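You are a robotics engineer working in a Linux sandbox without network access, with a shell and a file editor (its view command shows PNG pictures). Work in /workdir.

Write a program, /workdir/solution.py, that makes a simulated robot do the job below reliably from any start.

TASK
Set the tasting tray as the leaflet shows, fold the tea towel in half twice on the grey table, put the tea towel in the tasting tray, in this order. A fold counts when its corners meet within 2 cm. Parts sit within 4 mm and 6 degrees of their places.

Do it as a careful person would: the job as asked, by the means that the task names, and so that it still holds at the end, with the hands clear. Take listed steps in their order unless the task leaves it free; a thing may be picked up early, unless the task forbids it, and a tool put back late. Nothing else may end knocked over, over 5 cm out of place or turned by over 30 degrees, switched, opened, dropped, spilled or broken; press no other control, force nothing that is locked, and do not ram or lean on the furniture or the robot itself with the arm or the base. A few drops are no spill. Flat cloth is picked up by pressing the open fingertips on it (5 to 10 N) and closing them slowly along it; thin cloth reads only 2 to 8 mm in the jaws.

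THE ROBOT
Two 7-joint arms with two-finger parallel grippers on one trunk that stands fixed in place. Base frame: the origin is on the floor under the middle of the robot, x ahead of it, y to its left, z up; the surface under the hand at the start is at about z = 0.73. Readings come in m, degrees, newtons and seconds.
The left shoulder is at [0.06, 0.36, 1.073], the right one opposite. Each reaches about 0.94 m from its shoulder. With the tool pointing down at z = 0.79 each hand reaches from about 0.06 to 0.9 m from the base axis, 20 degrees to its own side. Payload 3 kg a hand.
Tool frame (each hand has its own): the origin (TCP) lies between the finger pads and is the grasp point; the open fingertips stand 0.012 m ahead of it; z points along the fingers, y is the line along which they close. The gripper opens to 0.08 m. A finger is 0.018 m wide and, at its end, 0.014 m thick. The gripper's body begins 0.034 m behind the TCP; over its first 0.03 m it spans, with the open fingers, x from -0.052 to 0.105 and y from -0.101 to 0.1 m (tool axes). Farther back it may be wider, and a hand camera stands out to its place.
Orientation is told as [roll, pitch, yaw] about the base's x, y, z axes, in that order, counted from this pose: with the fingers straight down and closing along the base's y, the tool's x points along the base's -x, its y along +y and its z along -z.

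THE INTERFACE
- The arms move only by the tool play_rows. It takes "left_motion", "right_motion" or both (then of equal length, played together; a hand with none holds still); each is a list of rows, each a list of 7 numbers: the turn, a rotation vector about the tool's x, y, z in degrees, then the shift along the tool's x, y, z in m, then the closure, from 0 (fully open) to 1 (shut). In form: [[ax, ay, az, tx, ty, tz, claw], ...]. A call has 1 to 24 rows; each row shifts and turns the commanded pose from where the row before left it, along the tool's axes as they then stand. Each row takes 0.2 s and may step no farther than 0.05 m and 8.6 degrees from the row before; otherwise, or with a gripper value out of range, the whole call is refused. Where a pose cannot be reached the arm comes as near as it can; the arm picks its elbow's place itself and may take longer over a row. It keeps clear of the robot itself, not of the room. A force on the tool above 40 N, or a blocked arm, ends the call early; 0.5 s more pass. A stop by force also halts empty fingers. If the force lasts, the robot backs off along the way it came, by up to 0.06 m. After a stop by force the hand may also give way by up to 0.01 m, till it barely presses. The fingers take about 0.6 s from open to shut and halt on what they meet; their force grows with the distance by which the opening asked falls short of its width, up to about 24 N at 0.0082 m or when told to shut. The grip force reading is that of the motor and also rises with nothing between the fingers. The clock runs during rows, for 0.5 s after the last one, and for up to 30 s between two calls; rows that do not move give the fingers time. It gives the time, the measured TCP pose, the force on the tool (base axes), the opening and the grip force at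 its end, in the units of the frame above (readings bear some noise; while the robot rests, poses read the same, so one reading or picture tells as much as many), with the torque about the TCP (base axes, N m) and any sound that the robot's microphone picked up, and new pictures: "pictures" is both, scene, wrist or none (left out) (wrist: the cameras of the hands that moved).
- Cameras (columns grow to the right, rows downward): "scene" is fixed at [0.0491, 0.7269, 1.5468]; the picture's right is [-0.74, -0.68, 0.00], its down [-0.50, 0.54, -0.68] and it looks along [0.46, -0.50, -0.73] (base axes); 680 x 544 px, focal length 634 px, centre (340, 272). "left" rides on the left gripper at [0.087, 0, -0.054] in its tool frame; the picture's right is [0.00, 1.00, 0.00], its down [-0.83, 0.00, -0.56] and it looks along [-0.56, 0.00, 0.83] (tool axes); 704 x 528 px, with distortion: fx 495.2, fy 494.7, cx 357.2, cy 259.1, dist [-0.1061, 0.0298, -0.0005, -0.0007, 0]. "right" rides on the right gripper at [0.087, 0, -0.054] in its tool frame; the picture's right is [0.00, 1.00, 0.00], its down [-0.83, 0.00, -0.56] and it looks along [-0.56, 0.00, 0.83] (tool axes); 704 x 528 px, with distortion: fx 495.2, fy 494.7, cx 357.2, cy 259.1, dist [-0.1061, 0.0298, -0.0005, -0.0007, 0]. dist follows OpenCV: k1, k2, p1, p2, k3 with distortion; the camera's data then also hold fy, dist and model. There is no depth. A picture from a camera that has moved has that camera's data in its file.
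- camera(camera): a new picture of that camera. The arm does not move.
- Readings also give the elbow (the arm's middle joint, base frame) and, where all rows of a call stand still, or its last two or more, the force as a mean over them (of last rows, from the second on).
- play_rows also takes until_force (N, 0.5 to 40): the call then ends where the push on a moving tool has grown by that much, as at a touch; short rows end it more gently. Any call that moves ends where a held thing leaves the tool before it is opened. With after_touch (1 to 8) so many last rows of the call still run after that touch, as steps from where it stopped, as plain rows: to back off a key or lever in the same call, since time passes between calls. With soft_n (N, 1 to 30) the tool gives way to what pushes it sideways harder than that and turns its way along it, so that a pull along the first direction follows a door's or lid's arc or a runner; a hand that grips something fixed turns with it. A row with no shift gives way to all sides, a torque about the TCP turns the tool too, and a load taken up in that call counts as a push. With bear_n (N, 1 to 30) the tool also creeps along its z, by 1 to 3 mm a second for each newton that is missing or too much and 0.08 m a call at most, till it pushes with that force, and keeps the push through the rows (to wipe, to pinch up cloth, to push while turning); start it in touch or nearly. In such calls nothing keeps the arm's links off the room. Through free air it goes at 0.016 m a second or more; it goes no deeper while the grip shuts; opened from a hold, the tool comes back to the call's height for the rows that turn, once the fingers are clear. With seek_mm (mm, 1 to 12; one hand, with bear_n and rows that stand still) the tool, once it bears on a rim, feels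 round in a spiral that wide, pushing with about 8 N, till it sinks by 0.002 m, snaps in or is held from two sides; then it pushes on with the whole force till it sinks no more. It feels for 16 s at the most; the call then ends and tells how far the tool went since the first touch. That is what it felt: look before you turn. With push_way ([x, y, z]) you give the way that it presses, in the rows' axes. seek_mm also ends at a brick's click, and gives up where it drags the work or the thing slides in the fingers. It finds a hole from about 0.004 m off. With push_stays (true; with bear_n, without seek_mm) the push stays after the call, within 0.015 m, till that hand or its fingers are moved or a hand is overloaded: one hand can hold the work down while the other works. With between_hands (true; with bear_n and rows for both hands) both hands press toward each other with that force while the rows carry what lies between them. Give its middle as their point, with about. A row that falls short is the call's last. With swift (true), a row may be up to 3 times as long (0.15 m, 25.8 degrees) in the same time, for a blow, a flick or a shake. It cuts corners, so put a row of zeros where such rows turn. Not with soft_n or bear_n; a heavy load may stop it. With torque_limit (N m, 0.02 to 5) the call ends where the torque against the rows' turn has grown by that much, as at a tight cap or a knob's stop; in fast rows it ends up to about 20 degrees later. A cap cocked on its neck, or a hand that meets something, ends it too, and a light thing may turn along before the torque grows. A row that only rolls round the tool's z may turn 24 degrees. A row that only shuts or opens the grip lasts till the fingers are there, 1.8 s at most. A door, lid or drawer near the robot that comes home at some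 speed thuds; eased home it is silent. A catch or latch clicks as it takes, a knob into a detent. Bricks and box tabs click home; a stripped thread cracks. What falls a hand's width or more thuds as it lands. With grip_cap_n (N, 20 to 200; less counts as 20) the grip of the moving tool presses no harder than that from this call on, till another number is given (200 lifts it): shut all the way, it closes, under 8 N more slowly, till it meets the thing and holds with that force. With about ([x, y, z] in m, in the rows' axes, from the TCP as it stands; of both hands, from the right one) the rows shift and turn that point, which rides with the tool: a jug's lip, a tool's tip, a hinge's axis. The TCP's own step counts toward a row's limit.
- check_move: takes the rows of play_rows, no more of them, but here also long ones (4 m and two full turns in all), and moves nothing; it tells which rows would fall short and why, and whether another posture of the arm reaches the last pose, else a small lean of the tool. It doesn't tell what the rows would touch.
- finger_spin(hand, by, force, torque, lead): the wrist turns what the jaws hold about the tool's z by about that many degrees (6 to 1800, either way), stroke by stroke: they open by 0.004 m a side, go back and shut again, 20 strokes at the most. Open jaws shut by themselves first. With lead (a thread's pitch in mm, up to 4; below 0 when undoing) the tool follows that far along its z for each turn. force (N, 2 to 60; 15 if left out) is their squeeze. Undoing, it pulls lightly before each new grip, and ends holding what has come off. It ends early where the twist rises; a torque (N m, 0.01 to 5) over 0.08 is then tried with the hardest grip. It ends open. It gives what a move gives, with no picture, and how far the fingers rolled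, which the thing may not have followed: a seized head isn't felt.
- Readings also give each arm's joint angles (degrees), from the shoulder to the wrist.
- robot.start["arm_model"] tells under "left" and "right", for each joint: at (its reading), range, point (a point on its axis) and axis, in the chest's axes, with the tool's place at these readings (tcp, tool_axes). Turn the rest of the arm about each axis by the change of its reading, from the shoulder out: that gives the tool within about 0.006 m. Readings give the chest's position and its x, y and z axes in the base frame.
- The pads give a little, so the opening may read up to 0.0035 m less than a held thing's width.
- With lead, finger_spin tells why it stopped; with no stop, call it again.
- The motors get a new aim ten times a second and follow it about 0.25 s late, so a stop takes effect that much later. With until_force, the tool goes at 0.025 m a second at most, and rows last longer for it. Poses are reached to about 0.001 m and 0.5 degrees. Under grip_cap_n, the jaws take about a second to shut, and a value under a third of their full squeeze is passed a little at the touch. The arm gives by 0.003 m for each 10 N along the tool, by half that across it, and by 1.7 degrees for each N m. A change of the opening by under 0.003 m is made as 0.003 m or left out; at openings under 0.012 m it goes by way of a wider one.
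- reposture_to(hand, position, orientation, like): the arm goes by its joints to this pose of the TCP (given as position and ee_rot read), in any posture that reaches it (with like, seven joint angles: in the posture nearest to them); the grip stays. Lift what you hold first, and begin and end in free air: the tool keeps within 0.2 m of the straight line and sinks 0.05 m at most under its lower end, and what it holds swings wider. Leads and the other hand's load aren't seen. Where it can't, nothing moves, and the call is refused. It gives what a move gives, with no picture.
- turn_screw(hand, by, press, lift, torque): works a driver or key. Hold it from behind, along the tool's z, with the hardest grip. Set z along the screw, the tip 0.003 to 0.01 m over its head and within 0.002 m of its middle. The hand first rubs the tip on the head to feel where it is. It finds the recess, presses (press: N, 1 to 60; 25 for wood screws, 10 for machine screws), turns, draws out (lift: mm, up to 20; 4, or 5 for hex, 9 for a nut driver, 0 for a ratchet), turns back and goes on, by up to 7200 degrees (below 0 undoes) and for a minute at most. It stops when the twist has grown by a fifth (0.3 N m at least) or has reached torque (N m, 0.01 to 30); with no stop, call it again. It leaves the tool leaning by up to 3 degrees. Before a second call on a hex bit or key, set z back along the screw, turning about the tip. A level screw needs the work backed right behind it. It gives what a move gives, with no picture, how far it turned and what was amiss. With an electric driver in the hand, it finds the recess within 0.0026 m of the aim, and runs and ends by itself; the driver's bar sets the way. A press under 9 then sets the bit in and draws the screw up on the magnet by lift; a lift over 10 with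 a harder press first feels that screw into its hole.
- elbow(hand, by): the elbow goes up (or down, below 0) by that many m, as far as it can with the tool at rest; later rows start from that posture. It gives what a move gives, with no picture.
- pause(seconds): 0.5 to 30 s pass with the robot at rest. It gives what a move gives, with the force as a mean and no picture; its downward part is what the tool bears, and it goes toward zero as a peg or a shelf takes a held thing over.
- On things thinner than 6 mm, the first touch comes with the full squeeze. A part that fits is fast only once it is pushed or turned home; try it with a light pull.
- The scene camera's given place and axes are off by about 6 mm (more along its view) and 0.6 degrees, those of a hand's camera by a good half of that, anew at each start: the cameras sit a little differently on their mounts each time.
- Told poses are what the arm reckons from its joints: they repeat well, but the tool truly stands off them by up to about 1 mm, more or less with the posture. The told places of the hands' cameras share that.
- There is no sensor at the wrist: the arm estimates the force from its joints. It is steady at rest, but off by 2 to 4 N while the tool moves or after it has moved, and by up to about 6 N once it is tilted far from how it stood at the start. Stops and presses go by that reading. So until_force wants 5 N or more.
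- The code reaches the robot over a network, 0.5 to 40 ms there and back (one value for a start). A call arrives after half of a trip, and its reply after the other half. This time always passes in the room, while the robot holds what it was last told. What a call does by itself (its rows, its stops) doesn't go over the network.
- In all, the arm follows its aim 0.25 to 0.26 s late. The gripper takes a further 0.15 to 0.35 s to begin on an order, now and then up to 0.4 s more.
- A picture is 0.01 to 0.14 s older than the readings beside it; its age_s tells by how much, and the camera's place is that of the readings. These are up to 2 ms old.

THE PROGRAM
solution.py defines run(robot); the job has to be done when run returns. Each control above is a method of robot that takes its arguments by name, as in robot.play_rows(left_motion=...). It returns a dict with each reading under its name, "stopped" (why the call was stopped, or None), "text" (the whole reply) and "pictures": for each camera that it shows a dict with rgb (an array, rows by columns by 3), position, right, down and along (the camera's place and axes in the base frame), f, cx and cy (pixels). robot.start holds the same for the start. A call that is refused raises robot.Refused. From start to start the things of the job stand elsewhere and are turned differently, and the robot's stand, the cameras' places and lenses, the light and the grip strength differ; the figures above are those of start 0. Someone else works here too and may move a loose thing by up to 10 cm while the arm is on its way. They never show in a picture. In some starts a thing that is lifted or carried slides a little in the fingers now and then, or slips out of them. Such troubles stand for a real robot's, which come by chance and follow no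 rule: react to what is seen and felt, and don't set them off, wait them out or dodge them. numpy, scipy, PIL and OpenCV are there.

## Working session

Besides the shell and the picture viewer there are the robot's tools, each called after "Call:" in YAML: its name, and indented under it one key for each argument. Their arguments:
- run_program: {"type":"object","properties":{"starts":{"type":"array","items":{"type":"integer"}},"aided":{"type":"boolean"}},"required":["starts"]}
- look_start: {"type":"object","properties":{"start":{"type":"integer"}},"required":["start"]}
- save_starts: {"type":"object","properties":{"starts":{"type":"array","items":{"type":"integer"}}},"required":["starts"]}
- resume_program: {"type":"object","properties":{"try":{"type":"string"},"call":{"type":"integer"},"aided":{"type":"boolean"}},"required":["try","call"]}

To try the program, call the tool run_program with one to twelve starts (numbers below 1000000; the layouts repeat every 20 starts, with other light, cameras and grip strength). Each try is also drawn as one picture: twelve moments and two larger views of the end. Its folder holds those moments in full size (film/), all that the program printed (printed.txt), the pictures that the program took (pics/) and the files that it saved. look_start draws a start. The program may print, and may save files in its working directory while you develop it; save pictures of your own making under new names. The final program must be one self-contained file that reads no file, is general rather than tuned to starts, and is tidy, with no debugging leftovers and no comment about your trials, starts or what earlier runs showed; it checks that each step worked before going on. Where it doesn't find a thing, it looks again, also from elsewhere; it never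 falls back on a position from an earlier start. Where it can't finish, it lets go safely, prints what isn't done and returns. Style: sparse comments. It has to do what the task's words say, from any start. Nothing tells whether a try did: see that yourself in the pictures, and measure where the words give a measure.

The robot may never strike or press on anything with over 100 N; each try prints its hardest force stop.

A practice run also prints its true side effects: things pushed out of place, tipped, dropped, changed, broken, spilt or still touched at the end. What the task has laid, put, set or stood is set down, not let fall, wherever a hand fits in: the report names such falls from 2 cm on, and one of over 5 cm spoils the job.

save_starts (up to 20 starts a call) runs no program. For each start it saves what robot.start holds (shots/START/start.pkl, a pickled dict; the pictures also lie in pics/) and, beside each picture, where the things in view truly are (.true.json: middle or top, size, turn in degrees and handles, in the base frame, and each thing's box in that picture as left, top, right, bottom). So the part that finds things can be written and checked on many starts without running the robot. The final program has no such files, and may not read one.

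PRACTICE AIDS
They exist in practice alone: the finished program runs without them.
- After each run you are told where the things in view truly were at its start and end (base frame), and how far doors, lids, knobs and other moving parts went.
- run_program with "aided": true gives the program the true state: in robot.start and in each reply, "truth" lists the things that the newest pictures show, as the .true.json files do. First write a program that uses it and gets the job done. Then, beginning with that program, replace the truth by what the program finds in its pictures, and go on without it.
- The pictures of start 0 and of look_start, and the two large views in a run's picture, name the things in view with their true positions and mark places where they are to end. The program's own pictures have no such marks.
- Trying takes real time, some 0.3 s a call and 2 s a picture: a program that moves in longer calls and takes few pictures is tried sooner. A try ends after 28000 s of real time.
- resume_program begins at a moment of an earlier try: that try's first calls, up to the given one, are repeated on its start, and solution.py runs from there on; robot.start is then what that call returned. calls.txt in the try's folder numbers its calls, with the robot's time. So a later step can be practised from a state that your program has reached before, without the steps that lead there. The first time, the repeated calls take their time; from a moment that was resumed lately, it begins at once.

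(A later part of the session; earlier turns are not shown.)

```bash
cd /workdir; cat src/00_head.py src/30_arms.py; cat dev/r2.py dev/x1.py dev/xv.py; cat rs rx mk lg
```

```text
"""Set the tasting tray, fold the tea towel in half twice and put it in the tray."""
from dataclasses import dataclass
from itertools import permutations

import cv2
import numpy as np
from scipy import ndimage
from scipy.optimize import least_squares
from scipy.spatial.transform import Rotation

TABLE = 0.73
HANDS = ("left", "right")
SHOULDER = {"left": np.array([0.06, 0.36, 1.073]), "right": np.array([0.06, -0.36, 1.073])}
PARK = {"left": np.array([0.42, 0.45, 1.1]), "right": np.array([0.42, -0.42, 1.1])}
OUTWARD = {"left": np.array([0.0, 1.0]), "right": np.array([0.0, -1.0])}
LENS = np.array([0.087, 0.0, -0.054])
LENS_AXIS = np.array([-0.56, 0.0, 0.83])
UP = np.array([0.0, 0.0, 1.0])


class Trouble(Exception):
    """A step did not work; it may be tried again."""


def unit(v):
    v = np.asarray(v, float)
    return v / max(np.linalg.norm(v), 1e-9)


def dist(a, b):
    return float(np.linalg.norm(np.asarray(a)[:2] - np.asarray(b)[:2]))


def at(xy, height=0.0):
    """The point at this height over the table."""
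    return np.array([xy[0], xy[1], TABLE + height])


def heading(v):
    return float(np.degrees(np.arctan2(v[1], v[0])))


def way(degrees):
    return np.array([np.cos(np.radians(degrees)), np.sin(np.radians(degrees))])


def wrap(degrees):
    return (degrees + 180) % 360 - 180


def spin(degrees):
    return Rotation.from_euler("z", degrees, degrees=True).as_matrix()


def tool(yaw=0.0, pitch=0.0, roll=0.0):
    return Rotation.from_euler("xyz", [roll, pitch, yaw], degrees=True).as_matrix() @ np.diag([-1.0, 1.0, -1.0])


def frame(point, axes):
    return np.r_[np.c_[axes, point], [[0, 0, 0, 1]]]


def carried(matrix, points):
    return points @ matrix[:3, :3].T + matrix[:3, 3]


def ramp(value, low, high):
    return np.clip((value - low) / (high - low), 0, 1)


def block(x, y, z, step=0.008):
    """Points that fill a box."""
    axes = [np.linspace(a, b, int(np.ceil(abs(b - a) / step)) + 1) for a, b in (x, y, z)]
    return np.stack(np.meshgrid(*axes), -1).reshape(-1, 3)


# ---------------------------------------------------------------- the arms

def hand_points(width):
    """The hand with its camera, in the tool's axes."""
    tip = block((-0.009, 0.009), (width / 2, width / 2 + 0.014), (-0.005, 0.012))
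    root = block((-0.012, 0.012), (width / 2 + 0.008, width / 2 + 0.026), (-0.034, -0.014))
    return np.r_[tip, root, tip * [1, -1, 1], root * [1, -1, 1],
                 block((-0.026, 0.026), (-0.103, 0.103), (-0.034, -0.034)),
                 block((-0.03, 0.03), (-0.103, 0.103), (-0.11, -0.07), 0.04),
                 block((-0.053, -0.026), (-0.019, 0.019), (-0.08, -0.043), 0.013),
                 block((0.072, 0.112), (-0.016, 0.016), (-0.08, -0.044), 0.014),
                 block((0.03, 0.07), (0, 0), (-0.07, -0.07), 0.02),
                 block((-0.05, 0.05), (-0.05, 0.05), (-0.26, -0.11), 0.05)]


def strain(hand, point, axes):
    """0 where the arm stands easily, over 1 where it cannot stand."""
    reach = point - 0.207 * axes[:, 2] - SHOULDER[hand]
    outward = unit(reach - axes[:, 2] * (reach @ axes[:, 2]))
    span = np.linalg.norm(reach - 0.088 * outward)
    twist = np.degrees(np.arctan2(np.cross(-axes[:, 0], outward) @ axes[:, 2], -axes[:, 0] @ outward))
    inward = twist if hand == "right" else -twist
    return max(0.0, (0.29 - span) / 0.075, (span - 0.64) / 0.07, (-inward - 85) / 28, (inward - 120) / 50)


def own_yaw(hand, yaw):
    """This yaw, counted within the range of the hand's last joint."""
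    middle = 50 if hand == "right" else -50
    return middle + wrap(yaw - middle)


def between(a, b, t):
    turn = Rotation.from_matrix(a[1].T @ b[1]).as_rotvec()
    return a[0] + (b[0] - a[0]) * t, a[1] @ Rotation.from_rotvec(turn * t).as_matrix()


class Arms:
    def __init__(self, robot):
        self.robot, self.now = robot, robot.start
        self.opening = {h: 0.08 if self.width(h) > 0.07 else 0.0 for h in HANDS}
        self.mount = {h: np.zeros(6) for h in HANDS}
        self.lens = {h: np.linalg.inv(frame(*self.pose(h))) @ camera_frame(self.now["pictures"][h]) for h in HANDS}

    def point(self, hand):
        return np.array(self.now[hand + "_position"], float)

    def axes(self, hand):
        roll, pitch, yaw = self.now[hand + "_ee_rot"]
        return tool(yaw, pitch, roll)

    def pose(self, hand):
        return self.point(hand), self.axes(hand)

    def width(self, hand):
        return self.now[hand + "_gripper_width"]

    def force(self, hand):
        return np.array(self.now[hand + "_contact_force"], float)

    def look(self, hand):
        picture = self.robot.camera(camera=hand)["pictures"][hand]
        return View(picture, self.lens[hand], self.width(hand), self.mount[hand])

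    def play(self, rows, **options):
        """Play rows for each hand; returns why they stopped early, if they did."""
        for k in range(0, len(next(iter(rows.values()))), 24):
            motions = {hand + "_motion": some[k:k + 24] for hand, some in rows.items()}
            self.now = self.robot.play_rows(pictures="none", **motions, **options)
            if self.now["stopped"]:
                return self.now["stopped"]
        return None

    def follow(self, paths, step=0.04, **options):
        """Lead each hand through its (point, axes) poses, in step with the other."""
        last = {hand: self.pose(hand) for hand in paths}
        rows = {hand: [] for hand in paths}
        for goals in zip(*paths.values()):
            legs = {hand: (last[hand], (np.asarray(p, float), axes)) for hand, (p, axes) in zip(paths, goals)}
            count = int(np.ceil(max(max(np.linalg.norm(b[0] - a[0]) / step, 1e-3,
                                        np.degrees(Rotation.from_matrix(a[1].T @ b[1]).magnitude()) / 8)
                                    for a, b in legs.values())))
            for hand, leg in legs.items():
                for k in range(count):
                    (p, axes), (q, turned) = between(*leg, k / count), between(*leg, (k + 1) / count)
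                    turn = Rotation.from_matrix(axes.T @ turned).as_rotvec(degrees=True)
                    rows[hand].append([*turn.tolist(), *((q - p) @ axes).tolist(), 1 - self.opening[hand] / 0.08])
                last[hand] = leg[1]
        return self.play(rows, **options)

    def move(self, hand, point, axes=None, step=0.04, **options):
        return self.follow({hand: [(point, self.axes(hand) if axes is None else axes)]}, step, **options)

    def shift(self, hands, by, step=0.04, **options):
        return self.follow({h: [(self.point(h) + by, self.axes(h))] for h in hands}, step, **options)

    def settle(self, hand, point, axes, step=0.02):
        for _ in range(3):
            stopped = self.move(hand, point, axes, step)
            if stopped or np.linalg.norm(self.point(hand) - point) < 0.0007:
                return stopped
        return None

    def grip(self, hands, opening, rows=1):
        return self.grip_each(dict.fromkeys(hands, opening), rows)

    def grip_each(self, openings, rows=1, still=None):
        """Set each hand's opening; the finger on the side that its still points to keeps its place."""
        steps = {}
        for hand, opening in openings.items():
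            side = np.sign(np.dot(still[hand], self.axes(hand)[:2, 1])) if still else 0
            widths = np.linspace(min(self.width(hand), 0.08), opening, rows + 1)
            # Rows with a shift, however slight, do not wait for the fingers, which then move evenly.
            steps[hand] = [[0.0, 0.0, 0.0, 0.0, float((a - b) / 2 * side), 5e-5 * (-1) ** k * (rows > 1), float(np.clip(1 - b / 0.08, 0, 1))]
                           for k, (a, b) in enumerate(zip(widths, widths[1:]))]
            self.opening[hand] = opening
        return self.play(steps)

    def wait(self, seconds):
        self.now = self.robot.pause(seconds=seconds)

    def untangle(self, hand):
        """Near its limits an arm swings the elbow out and keeps it there; bring it back in free air."""
        joints = self.now[hand + "_joint angles"]
        if abs(joints[2]) > 60 or abs(joints[0]) > 90:
            try:
                self.now = self.robot.reposture_to(hand=hand, position=PARK[hand].tolist(), orientation=[0, 0, 0],
                                                   like=[0, -20, 0, 140, 0, 60, 0])
            except self.robot.Refused:
                pass


class Bench:
    """What is known of the table, and how to move over it."""

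    def __init__(self, robot):
        self.arms = Arms(robot)
        self.tray = None
        self.near_edge = None
        self.left_end = None
        self.leaflet = None
        self.loose = {}
        self.seated = []

    def foot_of(self, part):
        return at(self.tray.pocket(part.pocket), part.seat) if part in self.seated else self.loose.get(part)

    def leaflet_x(self, y):
        return self.leaflet[0] + self.leaflet[1] * y

    def room(self, points, without=()):
        """The least gap between these points and the things on the table."""
        height, gaps = points[:, 2] - TABLE, [np.ones(len(points))]
        for part in LEAFLET_ORDER:
            foot = self.foot_of(part)
            if foot is not None and part not in without:
                gaps.append(np.maximum(np.linalg.norm(points[:, :2] - foot[:2], axis=1) - part.radius,
                                       points[:, 2] - foot[2] - part.height))
        if self.tray and "tray" not in without:
            local = self.tray.local(points)
            gaps.append(np.maximum(self.tray.gap(points), height - np.where(local[:, 0] > 0.04, WALL, DECK)))
        if self.leaflet and self.tray:
            before = (self.leaflet_x(points[:, 1]) + 0.5 * height - points[:, 0]) * 0.89 - 0.004
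            gaps.append(np.max([before, height - 0.27, 0.11 - self.tray.local(points)[:, 1]], axis=0))
        return float(np.min(gaps))

    def travel(self, hand, point, axes, load=None, without=(), margin=0.012, step=0.04, slack=0.012, again=True):
        """Go up, across and down, as low as clears everything; it ends higher if there is no room."""
        arms = self.arms
        body = hand_points(max(arms.width(hand), arms.opening[hand]))
        body = body if load is None else np.r_[body, load]
        point = np.array(point, float)
        while self.room(body @ axes.T + point, without) < min(margin, 0.008) and point[2] < 1.12:
            point[2] += 0.004
        start, goal = arms.pose(hand), (point, axes)
        detours = [0.0] if load is None or dist(start[0], point) < 0.1 else [0.0, 0.05, 0.1]
        sideways = np.cross(UP, unit((point - start[0]) * [1, 1, 0])) * np.sign(start[0][1] - point[1])
        yaws = [own_yaw(hand, heading(r[:, 1]) - 90) for r in (start[1], axes)]

        def route(level, detour):
            a, b = ((np.r_[p[:2], max(p[2], level)], r) for p, r in (start, goal))
            if np.ptp(yaws) > 165:
                return [a, ((a[0] + b[0]) / 2, tool(np.mean(yaws))), b]
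            return [a] + [(p + detour * sideways, r) for p, r in (between(a, b, t) for t in (0.3, 0.8)) if detour] + [b]

        def clear(poses):
            for a, b in zip(poses, poses[1:]):
                turn = np.degrees(Rotation.from_matrix(a[1].T @ b[1]).magnitude())
                for t in np.linspace(0, 1, int(max(dist(a[0], b[0]) / 0.012, turn / 6)) + 2):
                    p, r = between(a, b, t)
                    if self.room(body @ r.T + p, without) <= margin:
                        return False
            return True

        routes = (route(level, d) for level in np.arange(min(start[0][2], point[2]), 1.12, 0.01) for d in detours)
        path = next(filter(clear, routes), route(1.12, 0.0))
        path = ([path[0]] * 2 if path[0][0][2] > start[0][2] + 0.002 else []) + path[1:]
        path += [path[-1], goal] if path[-1][0][2] > point[2] + 0.002 else []
        stopped = arms.follow({hand: path}, step)
        if again and not stopped and load is None and np.linalg.norm(arms.point(hand) - point) > slack:
            self.step_aside(hand)
            return self.travel(hand, point, axes, load, without, margin, step, slack, False)
        if stopped or np.linalg.norm(arms.point(hand) - point) > slack:
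            raise Trouble(f"the {hand} hand did not arrive ({stopped})")

    def step_aside(self, hand):
        """Away from the other arm, as far as there is room."""
        point, axes = self.arms.pose(hand)
        body = hand_points(0.08) @ axes.T + point
        for shift in (0.15, 0.1, 0.05):
            shift = np.r_[shift * OUTWARD[hand], 0]
            if min(self.room(body + t * shift) for t in np.linspace(0.1, 1, 10)) > 0.012:
                self.arms.shift([hand], shift)
                break

    def park(self, hand):
        self.travel(hand, PARK[hand], tool())
        self.arms.untangle(hand)

    def viewpoint(self, hand, target, distance, yaw=0.0, pitch=30.0):
        """A pose with the target in the middle of the hand's picture."""
        def cost(pose, change):
            tight = ramp(self.room(hand_points(0.08) @ pose[1].T + pose[0]), 0.03, 0.0)
            return change + 3 * strain(hand, *pose) ** 2 + 9 * tight

        options = []
        for turn in (0, -20, 20):
            for lean in range(-15, 56, 5):
                axes = tool(yaw + turn, lean)
                pose = (target - axes @ (LENS + distance * LENS_AXIS), axes)
                options.append((cost(pose, abs(lean - pitch) / 30 + abs(turn) / 30), pose))
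        return min(options, key=lambda o: o[0])[1]

    def look_at(self, hand, target, distance, yaw=0.0, pitch=30.0):
        self.arms.opening[hand] = 0.08
        self.travel(hand, *self.viewpoint(hand, target, distance, yaw, pitch), margin=0.025, step=0.048, slack=0.07)
        return self.arms.look(hand)

    def find_tray(self):
        places = [(0.5, -0.33), (0.42, -0.42), (0.62, -0.3), (0.4, -0.15), (0.6, -0.55), (0.55, 0.0), (0.45, -0.65)]
        for xy in ([self.tray.row] if self.tray else []) + places:
            view = self.look_at("right", at(xy), 0.48)
            score, tray = spot_tray(view, Grid.around(xy, 0.36, 0.001), self.seated)
            note("tray", round(score, 2), tray)
            if score > 0.5:
                self.tray = tray
                return view
        raise Trouble("the tray was not found")

    def note_borders(self, view):
        low = self.tray.spot(0, 0.12) - [0.22, 0]
        edge, leaflet = spot_borders(view, Grid(low, low + [0.7, 0.55], 0.001))
        self.near_edge, self.leaflet = edge or self.near_edge, leaflet or self.leaflet

    def find_table_end(self, x):
        for left, distance in ((0.8, 0.4), (0.7, 0.5), (0.95, 0.5), (0.55, 0.5)):
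            xy = np.array([x, self.tray.row[1] + left])
            self.left_end = spot_table_end(self.look_at("left", at(xy), distance), Grid(xy - [0.16, 0.25], xy + [0.2, 0.25], 0.001))
            note("table end", self.left_end, self.tray.row[1] + .855)
            if self.left_end:
                return
        raise Trouble("the table's end was not found")

    def calibrate(self, hand, views, marks_in, layout, slack):
        """Fit the camera's offset on its mount; marks_in(view) gives the points of the layout that a view shows."""
        mount = self.arms.mount[hand]
        counts = {}
        for depth in (0.0, -0.005, 0.005, -0.01, 0.01):
            mount[:] = [0, 0, depth, 0, 0, 0]
            counts[depth] = sum(len(marks_in(view)) for view in views)
            if counts[depth] >= 2.5 * len(views):
                break
        mount[2] = max(counts, key=counts.get)
        for _ in range(2):
            marks = [marks_in(view) for view in views]
            if sum(len(m) > 1 for m in marks) < len(views) - 1:
                return False
            fitted, misfit = fit_mount(list(zip(views, marks)), mount, layout, slack)
            note("mount", hand, np.round(fitted * 1e3, 1), round(misfit, 2), [len(m) for m in marks], counts)
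            if misfit > 1.5:
                return False
            mount[:] = fitted
        return True

    def calibrate_right(self):
        """On the tray's pockets."""
        for _ in range(3):
            views = [self.find_tray()]
            views += [self.look_at("right", at(self.tray.row, DECK), distance, yaw, 15)
                      for yaw, distance in ((75, 0.24), (-75, 0.24), (0, 0.2))]
            layout = {k: at(self.tray.pocket(k), DECK) for k in range(3)}
            if self.calibrate("right", views, lambda view: fit_pockets(view, self.tray)[1], layout, 0.05):
                self.tray = fit_pockets(views[-1], self.tray)[0] or self.tray
                return
        raise Trouble("the views of the tray do not agree")

    def calibrate_left(self):
        """On the loose parts, whose places the right hand's camera has given."""
        self.park("right")
        known = {part: foot + UP * part.face[0][0] for part, foot in self.loose.items()}
        target = np.mean(sorted(known.values(), key=lambda p: dist(p, SHOULDER["left"]))[:3], axis=0)
        views = [self.look_at("left", target, distance, yaw, 15) for yaw, distance in ((0, 0.42), (-100, 0.27), (-30, 0.25))]

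        def marks_in(view):
            feet = {part: fit_part(view, part, foot) for part, foot in self.loose.items() if view.sees(known[part])}
            return {part: foot + UP * part.face[0][0] for part, foot in feet.items()
                    if foot is not None and dist(foot, known[part]) < 0.025}

        self.calibrate("left", views, marks_in, known, 0.002)
        self.park("left")


def run(robot):
    bench = Bench(Traced(robot))
    try:
        bench.park("left")
        bench.calibrate_right()
        setter = TraySetter(bench)
        setter.survey(CUP)
        bench.calibrate_left()
        setter.run()
        _pickle.dump((bench.tray.row, bench.tray.yaw, bench.near_edge, bench.leaflet, bench.arms.mount, _n[0]), open("state.pkl", "wb"))
        f = TowelFolder(bench); t0 = _n[1]; done = 0
        note("TRAYDONE")
        rng = np.random.default_rng(int(abs(bench.tray.row[0]) * 1e7) % 100000); draw_variants(rng); note("LOOK variants", {k: V[k] for k in CHOICES})
        while _n[1] - t0 < BUDGET + 100 * f.folds and done < CYCLES:
            try:
                if f.step():
                    done += 1; note("CYCLE", done)
                    if done < CYCLES: f.fetch(f.look())
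            except Trouble as t:
                note("TROUBLE", t); f.recover()
    except Trouble as t:
        note("GAVE UP", t)
def run(robot):
    b = restore(robot, RUN)
    f = TowelFolder(b)
    V.update(VV)
    f.place = np.array(PLACE) if PLACE else f.flat_place
    f.folds = FOLDS; exec(BEFORE)
    for _ in range(STEPS):
        try:
            if f.step(): return
        except Trouble as t:
            note("TROUBLE", t); f.recover()
    c = f.look(); rec(f, "look", corners=c.corners(), rag=c.raggedness(c.corners()))
    exec(AFTER)
def run(robot):
    b = restore(robot, RUN)
    f = TowelFolder(b)
    V.update(dict(fold1=(.045,.007,.007,55), fold2=(.08,.007,.016,50), rag=.022))
    t = b.arms.robot.truth.get("tea towel")
    f.place = np.array([f.near + .16, f.centre_line(.27)])
    def see():
        c = f.look(); k = c.corners()
        note("LOOK", "area %.4f" % c.area, (sides(k) * 1e3).round(), (diagonals(k) * 1e3).round(), "rag %.0f" % (c.raggedness(k) * 1e3), spy(f, False))
        rec(f, "look", False, corners=k)
        return k
    try:
        exec(DO, globals(), locals())
    except Trouble as t:
        note("TROUBLE", t)
#!/bin/bash
# rs RUN STEPS [extra python]: build a towel-only resume program
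cd /workdir; echo "RUN='$1'; STEPS=$2; VV={}; PLACE=None; FOLDS=0; AFTER=''; BEFORE=''; $3" > /tmp/cfg.py; ./mk dev/dbg.py dev/states.py dev/x1.py /tmp/cfg.py
#!/bin/bash
# rx FILE [python]: build a resume experiment
cd /workdir; echo "RUN='012_start3'; $2" > /tmp/cfg.py; ./mk dev/dbg.py dev/states.py $1 /tmp/cfg.py
#!/bin/bash
# usage: ./mk [extra files]  -> solution.py ; lib.py holds the sources without extras
cd /workdir; cat src/*.py > dev/lib.py; cat src/*.py "$@" > solution.py; python3 -m py_compile solution.py
#!/bin/bash
# lg RUN [pattern]: towel part of the logs
cd /workdir; for d in runs/${1}_start*; do echo "== $d"; sed -n '/TRAYDONE/,$p' $d/log.txt | grep -E "${2:-LOOK|TROUBLE|GAVE|span|halted}" | cut -c6-190 | sed 's/area //; s/True //; s/\. / /g; s/\.\]/]/g; s/ o[01]\...//'; grep -c TROUBLE <(sed '/TRAYDONE/,$d' $d/log.txt); done
```

```bash
cd /workdir; python3 dev/mkstates.py; ./lg 141 LOOK | cut -c1-200 | head -120
```

```text
== runs/141_start23
 212 #184 LOOK variants {'span': 0.475}
 217 #187 LOOK 0 0.0251 [280  74 269  59] [266 298] rag 38 T[[465,270,2],[576,240,1],[716,367,2],[685,277,36]] S269/269
 330 #240 LOOK 0 0.0703 [188 245 276 486] [411 409] rag 29 T[[404,-83,17],[631,66,3],[389,388,7],[573,214,6]] S471/471
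 384 #270 LOOK 0 0.1127 [269 428 288 395] [479 513] rag 19 T[[400,-65,14],[685,-68,1],[656,359,1],[428,287,2]] S495/495
 410 #284 LOOK 0 0.1178 [273 431 291 404] [486 520] rag 19 T[[396,-68,9],[685,-69,1],[667,365,1],[432,308,2]] S511/511
 436 #298 LOOK 0 0.1213 [271 428 293 424] [503 519] rag 19 T[[394,-67,9],[685,-69,1],[669,365,1],[433,341,23]] S512/512
 463 #312 LOOK 0 0.1259 [284 442 291 425] [510 529] rag 13 T[[391,-65,10],[682,-63,1],[661,375,1],[411,342,17]] S516/516
 486 #326 LOOK 0 0.1260 [283 441 292 424] [510 528] rag 13 T[[391,-65,10],[682,-63,1],[661,375,1],[411,343,17]] S516/516
 513 #340 LOOK 0 0.1254 [280 440 293 437] [518 529] rag 9 T[[391,-66,9],[681,-61,1],[659,375,1],[402,355,24]] S516/516
 538 #354 LOOK 0 0.1276 [280 447 294 433] [527 524] rag 7 T[[389,-75,10],[682,-81,1],[658,362,1],[401,342,25]] S513/513
 580 #377 LOOK 1 0.0661 [147 447 150 442] [468 470] rag 5 T[[428,-11,11],[424,-13,1],[420,432,6],[431,410,28]] S445/445
 598 #387 LOOK 1 0.0656 [146 445 148 440] [466 466] rag 7 T[[426,114,11],[421,112,1],[419,557,-4],[430,539,27]] S445/445
 617 #399 LOOK 1 0.0657 [147 445 149 441] [466 468] rag 8 T[[426,114,11],[421,112,1],[419,557,-4],[430,539,27]] S445/445
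 638 #410 LOOK 2 0.0339 [153 226 146 224] [273 267] rag 7 T[[423,114,3],[421,112,1],[432,116,5],[459,145,6]] S51/50
 663 #421 LOOK 2 0.0340 [222 154 226 147] [266 274] rag 6 T[[519,-6,3],[517,-4,1],[522,-15,4],[550,-43,5]] S51/51
 693 #438 LOOK 2 0.0367 [ 47 293 133 341] [319 332] rag 50 T[[577,-46,11],[580,-39,2],[550,-240,7],[567,-225,7]] S203/203
 730 #453 LOOK 2 0.0207 [140 130 138 127] [178 200] rag 37 T[[518,146,1],[533,129,1],[499,154,8],[505,156,2]] S43/42
0
== runs/141_start24
 221 #201 LOOK variants {'span': 0.475}
 227 #204 LOOK 0 0.0260 [285 114 250  58] [266 293] rag 41 T[[394,225,1],[494,184,1],[655,294,3],[565,233,39]] S270/270
 335 #256 LOOK 0 0.0772 [ 95 435 246 464] [442 506] rag 18 T[[357,-71,1],[561,20,1],[428,438,1],[442,337,1]] S514/514
 391 #286 LOOK 0 0.1253 [291 442 293 443] [522 537] rag 24 T[[343,-89,1],[637,-82,1],[636,359,1],[354,353,14]] S535/535
 447 #316 LOOK 0 0.1236 [292 443 290 444] [525 536] rag 27 T[[346,-87,1],[636,-79,1],[637,359,1],[354,356,14]] S533/533
 502 #346 LOOK 0 0.1244 [291 443 289 443] [524 535] rag 23 T[[346,-87,1],[636,-82,1],[637,359,1],[354,354,14]] S533/533
 609 #398 LOOK 0 0.1024 [277 446 191 437] [520 474] rag 19 T[[496,-99,2],[377,-28,3],[346,354,8],[611,328,1]] S477/477
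 658 #428 LOOK 0 0.1299 [291 442 291 441] [530 528] rag 5 T[[636,-82,1],[344,-78,1],[344,364,1],[635,361,1]] S533/533
 702 #451 LOOK 1 0.0656 [144 447 147 447] [471 470] rag 8 T[[374,-17,1],[379,-12,3],[375,432,2],[373,431,1]] S449/449
 720 #461 LOOK 1 0.0645 [146 446 147 434] [460 468] rag 7 T[[374,109,1],[379,114,3],[375,556,-8],[372,554,-8]] S447/447
 742 #472 LOOK 2 0.0342 [153 225 157 219] [271 271] rag 5 T[[374,109,1],[379,114,3],[369,113,6],[366,115,6]] S13/13
 773 #484 LOOK 2 0.0342 [221 152 227 157] [271 273] rag 5 T[[471,-7,1],[476,-13,3],[475,-2,6],[477,1,6]] S14/14
 801 #499 LOOK 2 0.0297 [217 155 208 161] [259 271] rag 36 T[[476,-238,7],[482,-255,9],[483,-249,12],[485,-249,14]] S18/18
0
== runs/141_start27
 228 #202 LOOK variants {'span': 0.56}
 233 #205 LOOK 0 0.0233 [280  79 264  59] [261 298] rag 47 T[[418,190,1],[496,143,1],[676,262,1],[610,242,1]] S268/268
 338 #257 LOOK 0 0.0653 [212 213 265 517] [391 425] rag 55 T[[334,-83,15],[547,84,6],[356,417,30],[521,285,6]] S501/500
 389 #288 LOOK 0 0.1152 [266 419 289 443] [509 516] rag 25 T[[349,-101,13],[630,-78,3],[605,348,8],[348,340,1]] S517/517
 418 #302 LOOK 0 0.1165 [273 419 289 440] [517 508] rag 27 T[[350,-102,13],[632,-74,2],[588,349,1],[330,338,1]] S511/511
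 442 #316 LOOK 0 0.1208 [272 441 293 441] [519 529] rag 17 T[[346,-104,13],[633,-76,4],[569,357,1],[331,338,1]] S512/512
 471 #330 LOOK 0 0.1221 [270 440 291 440] [519 524] rag 15 T[[347,-104,13],[632,-70,3],[551,358,1],[317,336,1]] S514/514
 498 #344 LOOK 0 0.1233 [270 439 291 439] [521 520] rag 12 T[[348,-105,13],[631,-65,3],[536,359,1],[302,333,-1]] S516/516
 526 #358 LOOK 0 0.1235 [262 440 290 440] [517 521] rag 13 T[[349,-106,13],[631,-60,3],[525,359,1],[295,330,-5]] S515/515
 580 #388 LOOK 0 0.1156 [229 450 295 443] [523 510] rag 12 T[[345,-73,12],[633,-80,3],[574,356,2],[374,368,1]] S517/517
 612 #402 LOOK 0 0.1175 [241 450 293 441] [524 514] rag 11 T[[346,-71,12],[633,-75,3],[576,359,1],[367,371,1]] S519/519
 646 #417 LOOK 0 0.1189 [255 447 293 442] [527 516] rag 13 T[[345,-70,12],[632,-72,3],[576,359,1],[359,373,1]] S522/522
 675 #431 LOOK 0 0.1202 [267 445 293 442] [527 521] rag 15 T[[345,-70,12],[632,-69,3],[587,366,1],[353,373,1]] S523/523
 702 #445 LOOK 0 0.1208 [268 445 293 442] [528 522] rag 15 T[[345,-71,12],[631,-66,3],[581,370,1],[348,373,1]] S522/522
 732 #459 LOOK 0 0.1211 [269 446 292 441] [528 522] rag 13 T[[346,-71,13],[631,-63,3],[576,373,1],[342,372,1]] S522/522
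0
== runs/141_start33
 216 #183 LOOK variants {'span': 0.56}
 222 #186 LOOK 0 0.0248 [267 131 235 113] [209 335] rag 46 T[[422,97,1],[505,45,1],[700,125,1],[571,22,5]] S279/279
 339 #239 LOOK 0 0.0386 [ 13 536  12 535] [537 535] rag 92 T[[412,-203,20],[505,-50,4],[405,325,10],[439,73,14]] S528/528
 440 #291 LOOK 0 0.0715 [221 216 290 505] [421 401] rag 51 T[[403,295,39],[567,167,1],[394,-190,14],[631,-36,1]] S486/485
 493 #321 LOOK 0 0.1064 [205 435 297 439] [508 495] rag 25 T[[599,241,7],[458,269,1],[391,-167,10],[685,-184,2]] S507/507
 543 #351 LOOK 0 0.1059 [206 440 295 435] [516 488] rag 29 T[[611,249,8],[478,281,1],[396,-150,9],[687,-187,2]] S513/513
 592 #381 LOOK 0 0.1066 [208 443 296 435] [516 493] rag 30 T[[612,251,6],[475,283,1],[395,-149,9],[687,-183,2]] S512/512
 694 #433 LOOK 0 0.0636 [250 424  18 498] [495 436] rag 24 T[[365,284,14],[608,157,1],[401,-223,2],[458,-86,12]] S508/508
 729 #452 LOOK 0 0.0280 [241 161 202  84] [219 278] rag 50 T[[368,-75,-66],[570,-17,1],[547,-136,1],[586,-71,1]] S228/218
0
== runs/141_start35
 224 #199 LOOK variants {'span': 0.475}
 229 #202 LOOK 0 0.0241 [306 123 227  60] [232 321] rag 61 T[[528,103,1],[632,69,1],[788,165,37],[716,74,28]] S270/267
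 280 #232 LOOK 0 0.0477 [376  27 447 191] [383 451] rag 42 T[[727,585,352],[733,496,140],[845,653,-34],[717,503,61]] S409/197
1
== runs/141_start49
 351 #365 LOOK variants {'span': 0.56}
 355 #368 LOOK 0 0.0260 [112 270  47 261] [278 273] rag 28 T[[349,224,1],[447,190,1],[590,345,1],[565,367,1]] S270/270
 459 #419 LOOK 0 0.0661 [243 218 238 531] [415 417] rag 51 T[[364,-65,1],[531,93,1],[372,457,32],[553,298,3]] S523/522
 514 #449 LOOK 0 0.1184 [292 397 233 443] [482 505] rag 47 T[[561,-75,1],[350,-77,8],[297,363,9],[589,362,1]] S511/511
 563 #479 LOOK 0 0.1142 [294 407 236 444] [486 513] rag 34 T[[554,-72,1],[342,-79,8],[296,362,9],[589,364,1]] S507/507
 589 #493 LOOK 0 0.1180 [293 436 258 434] [507 522] rag 15 T[[563,-73,1],[330,-82,8],[297,350,9],[590,363,1]] S515/515
 612 #506 LOOK 0 0.1186 [291 441 269 434] [518 521] rag 21 T[[570,-73,3],[334,-83,9],[297,350,9],[590,363,1]] S514/514
 637 #520 LOOK 0 0.1183 [292 442 266 436] [520 520] rag 21 T[[572,-73,2],[339,-85,7],[297,350,9],[590,363,1]] S514/514
 660 #534 LOOK 0 0.1195 [293 444 266 436] [520 522] rag 18 T[[568,-76,2],[334,-85,8],[297,351,9],[590,363,1]] S516/516
 684 #548 LOOK 0 0.1185 [292 441 265 438] [521 520] rag 22 T[[574,-74,1],[344,-87,7],[297,351,9],[590,363,1]] S513/513
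 738 #578 LOOK 0 0.1151 [294 443 226 442] [502 522] rag 12 T[[528,-71,2],[334,-83,7],[296,356,9],[590,363,1]] S514/514
 765 #592 LOOK 0 0.1164 [294 448 232 437] [503 525] rag 11 T[[522,-71,4],[320,-82,8],[296,356,9],[590,362,1]] S520/520
 795 #606 LOOK 0 0.1164 [293 448 232 435] [502 523] rag 9 T[[522,-71,5],[319,-80,8],[296,356,9],[590,361,1]] S518/518
 823 #621 LOOK 0 0.1164 [294 449 233 436] [504 524] rag 10 T[[523,-71,8],[318,-80,8],[296,356,9],[590,361,1]] S518/518
 851 #636 LOOK 0 0.1166 [293 448 235 433] [501 524] rag 10 T[[522,-70,6],[315,-79,8],[296,356,9],[590,360,1]] S518/518
1
```

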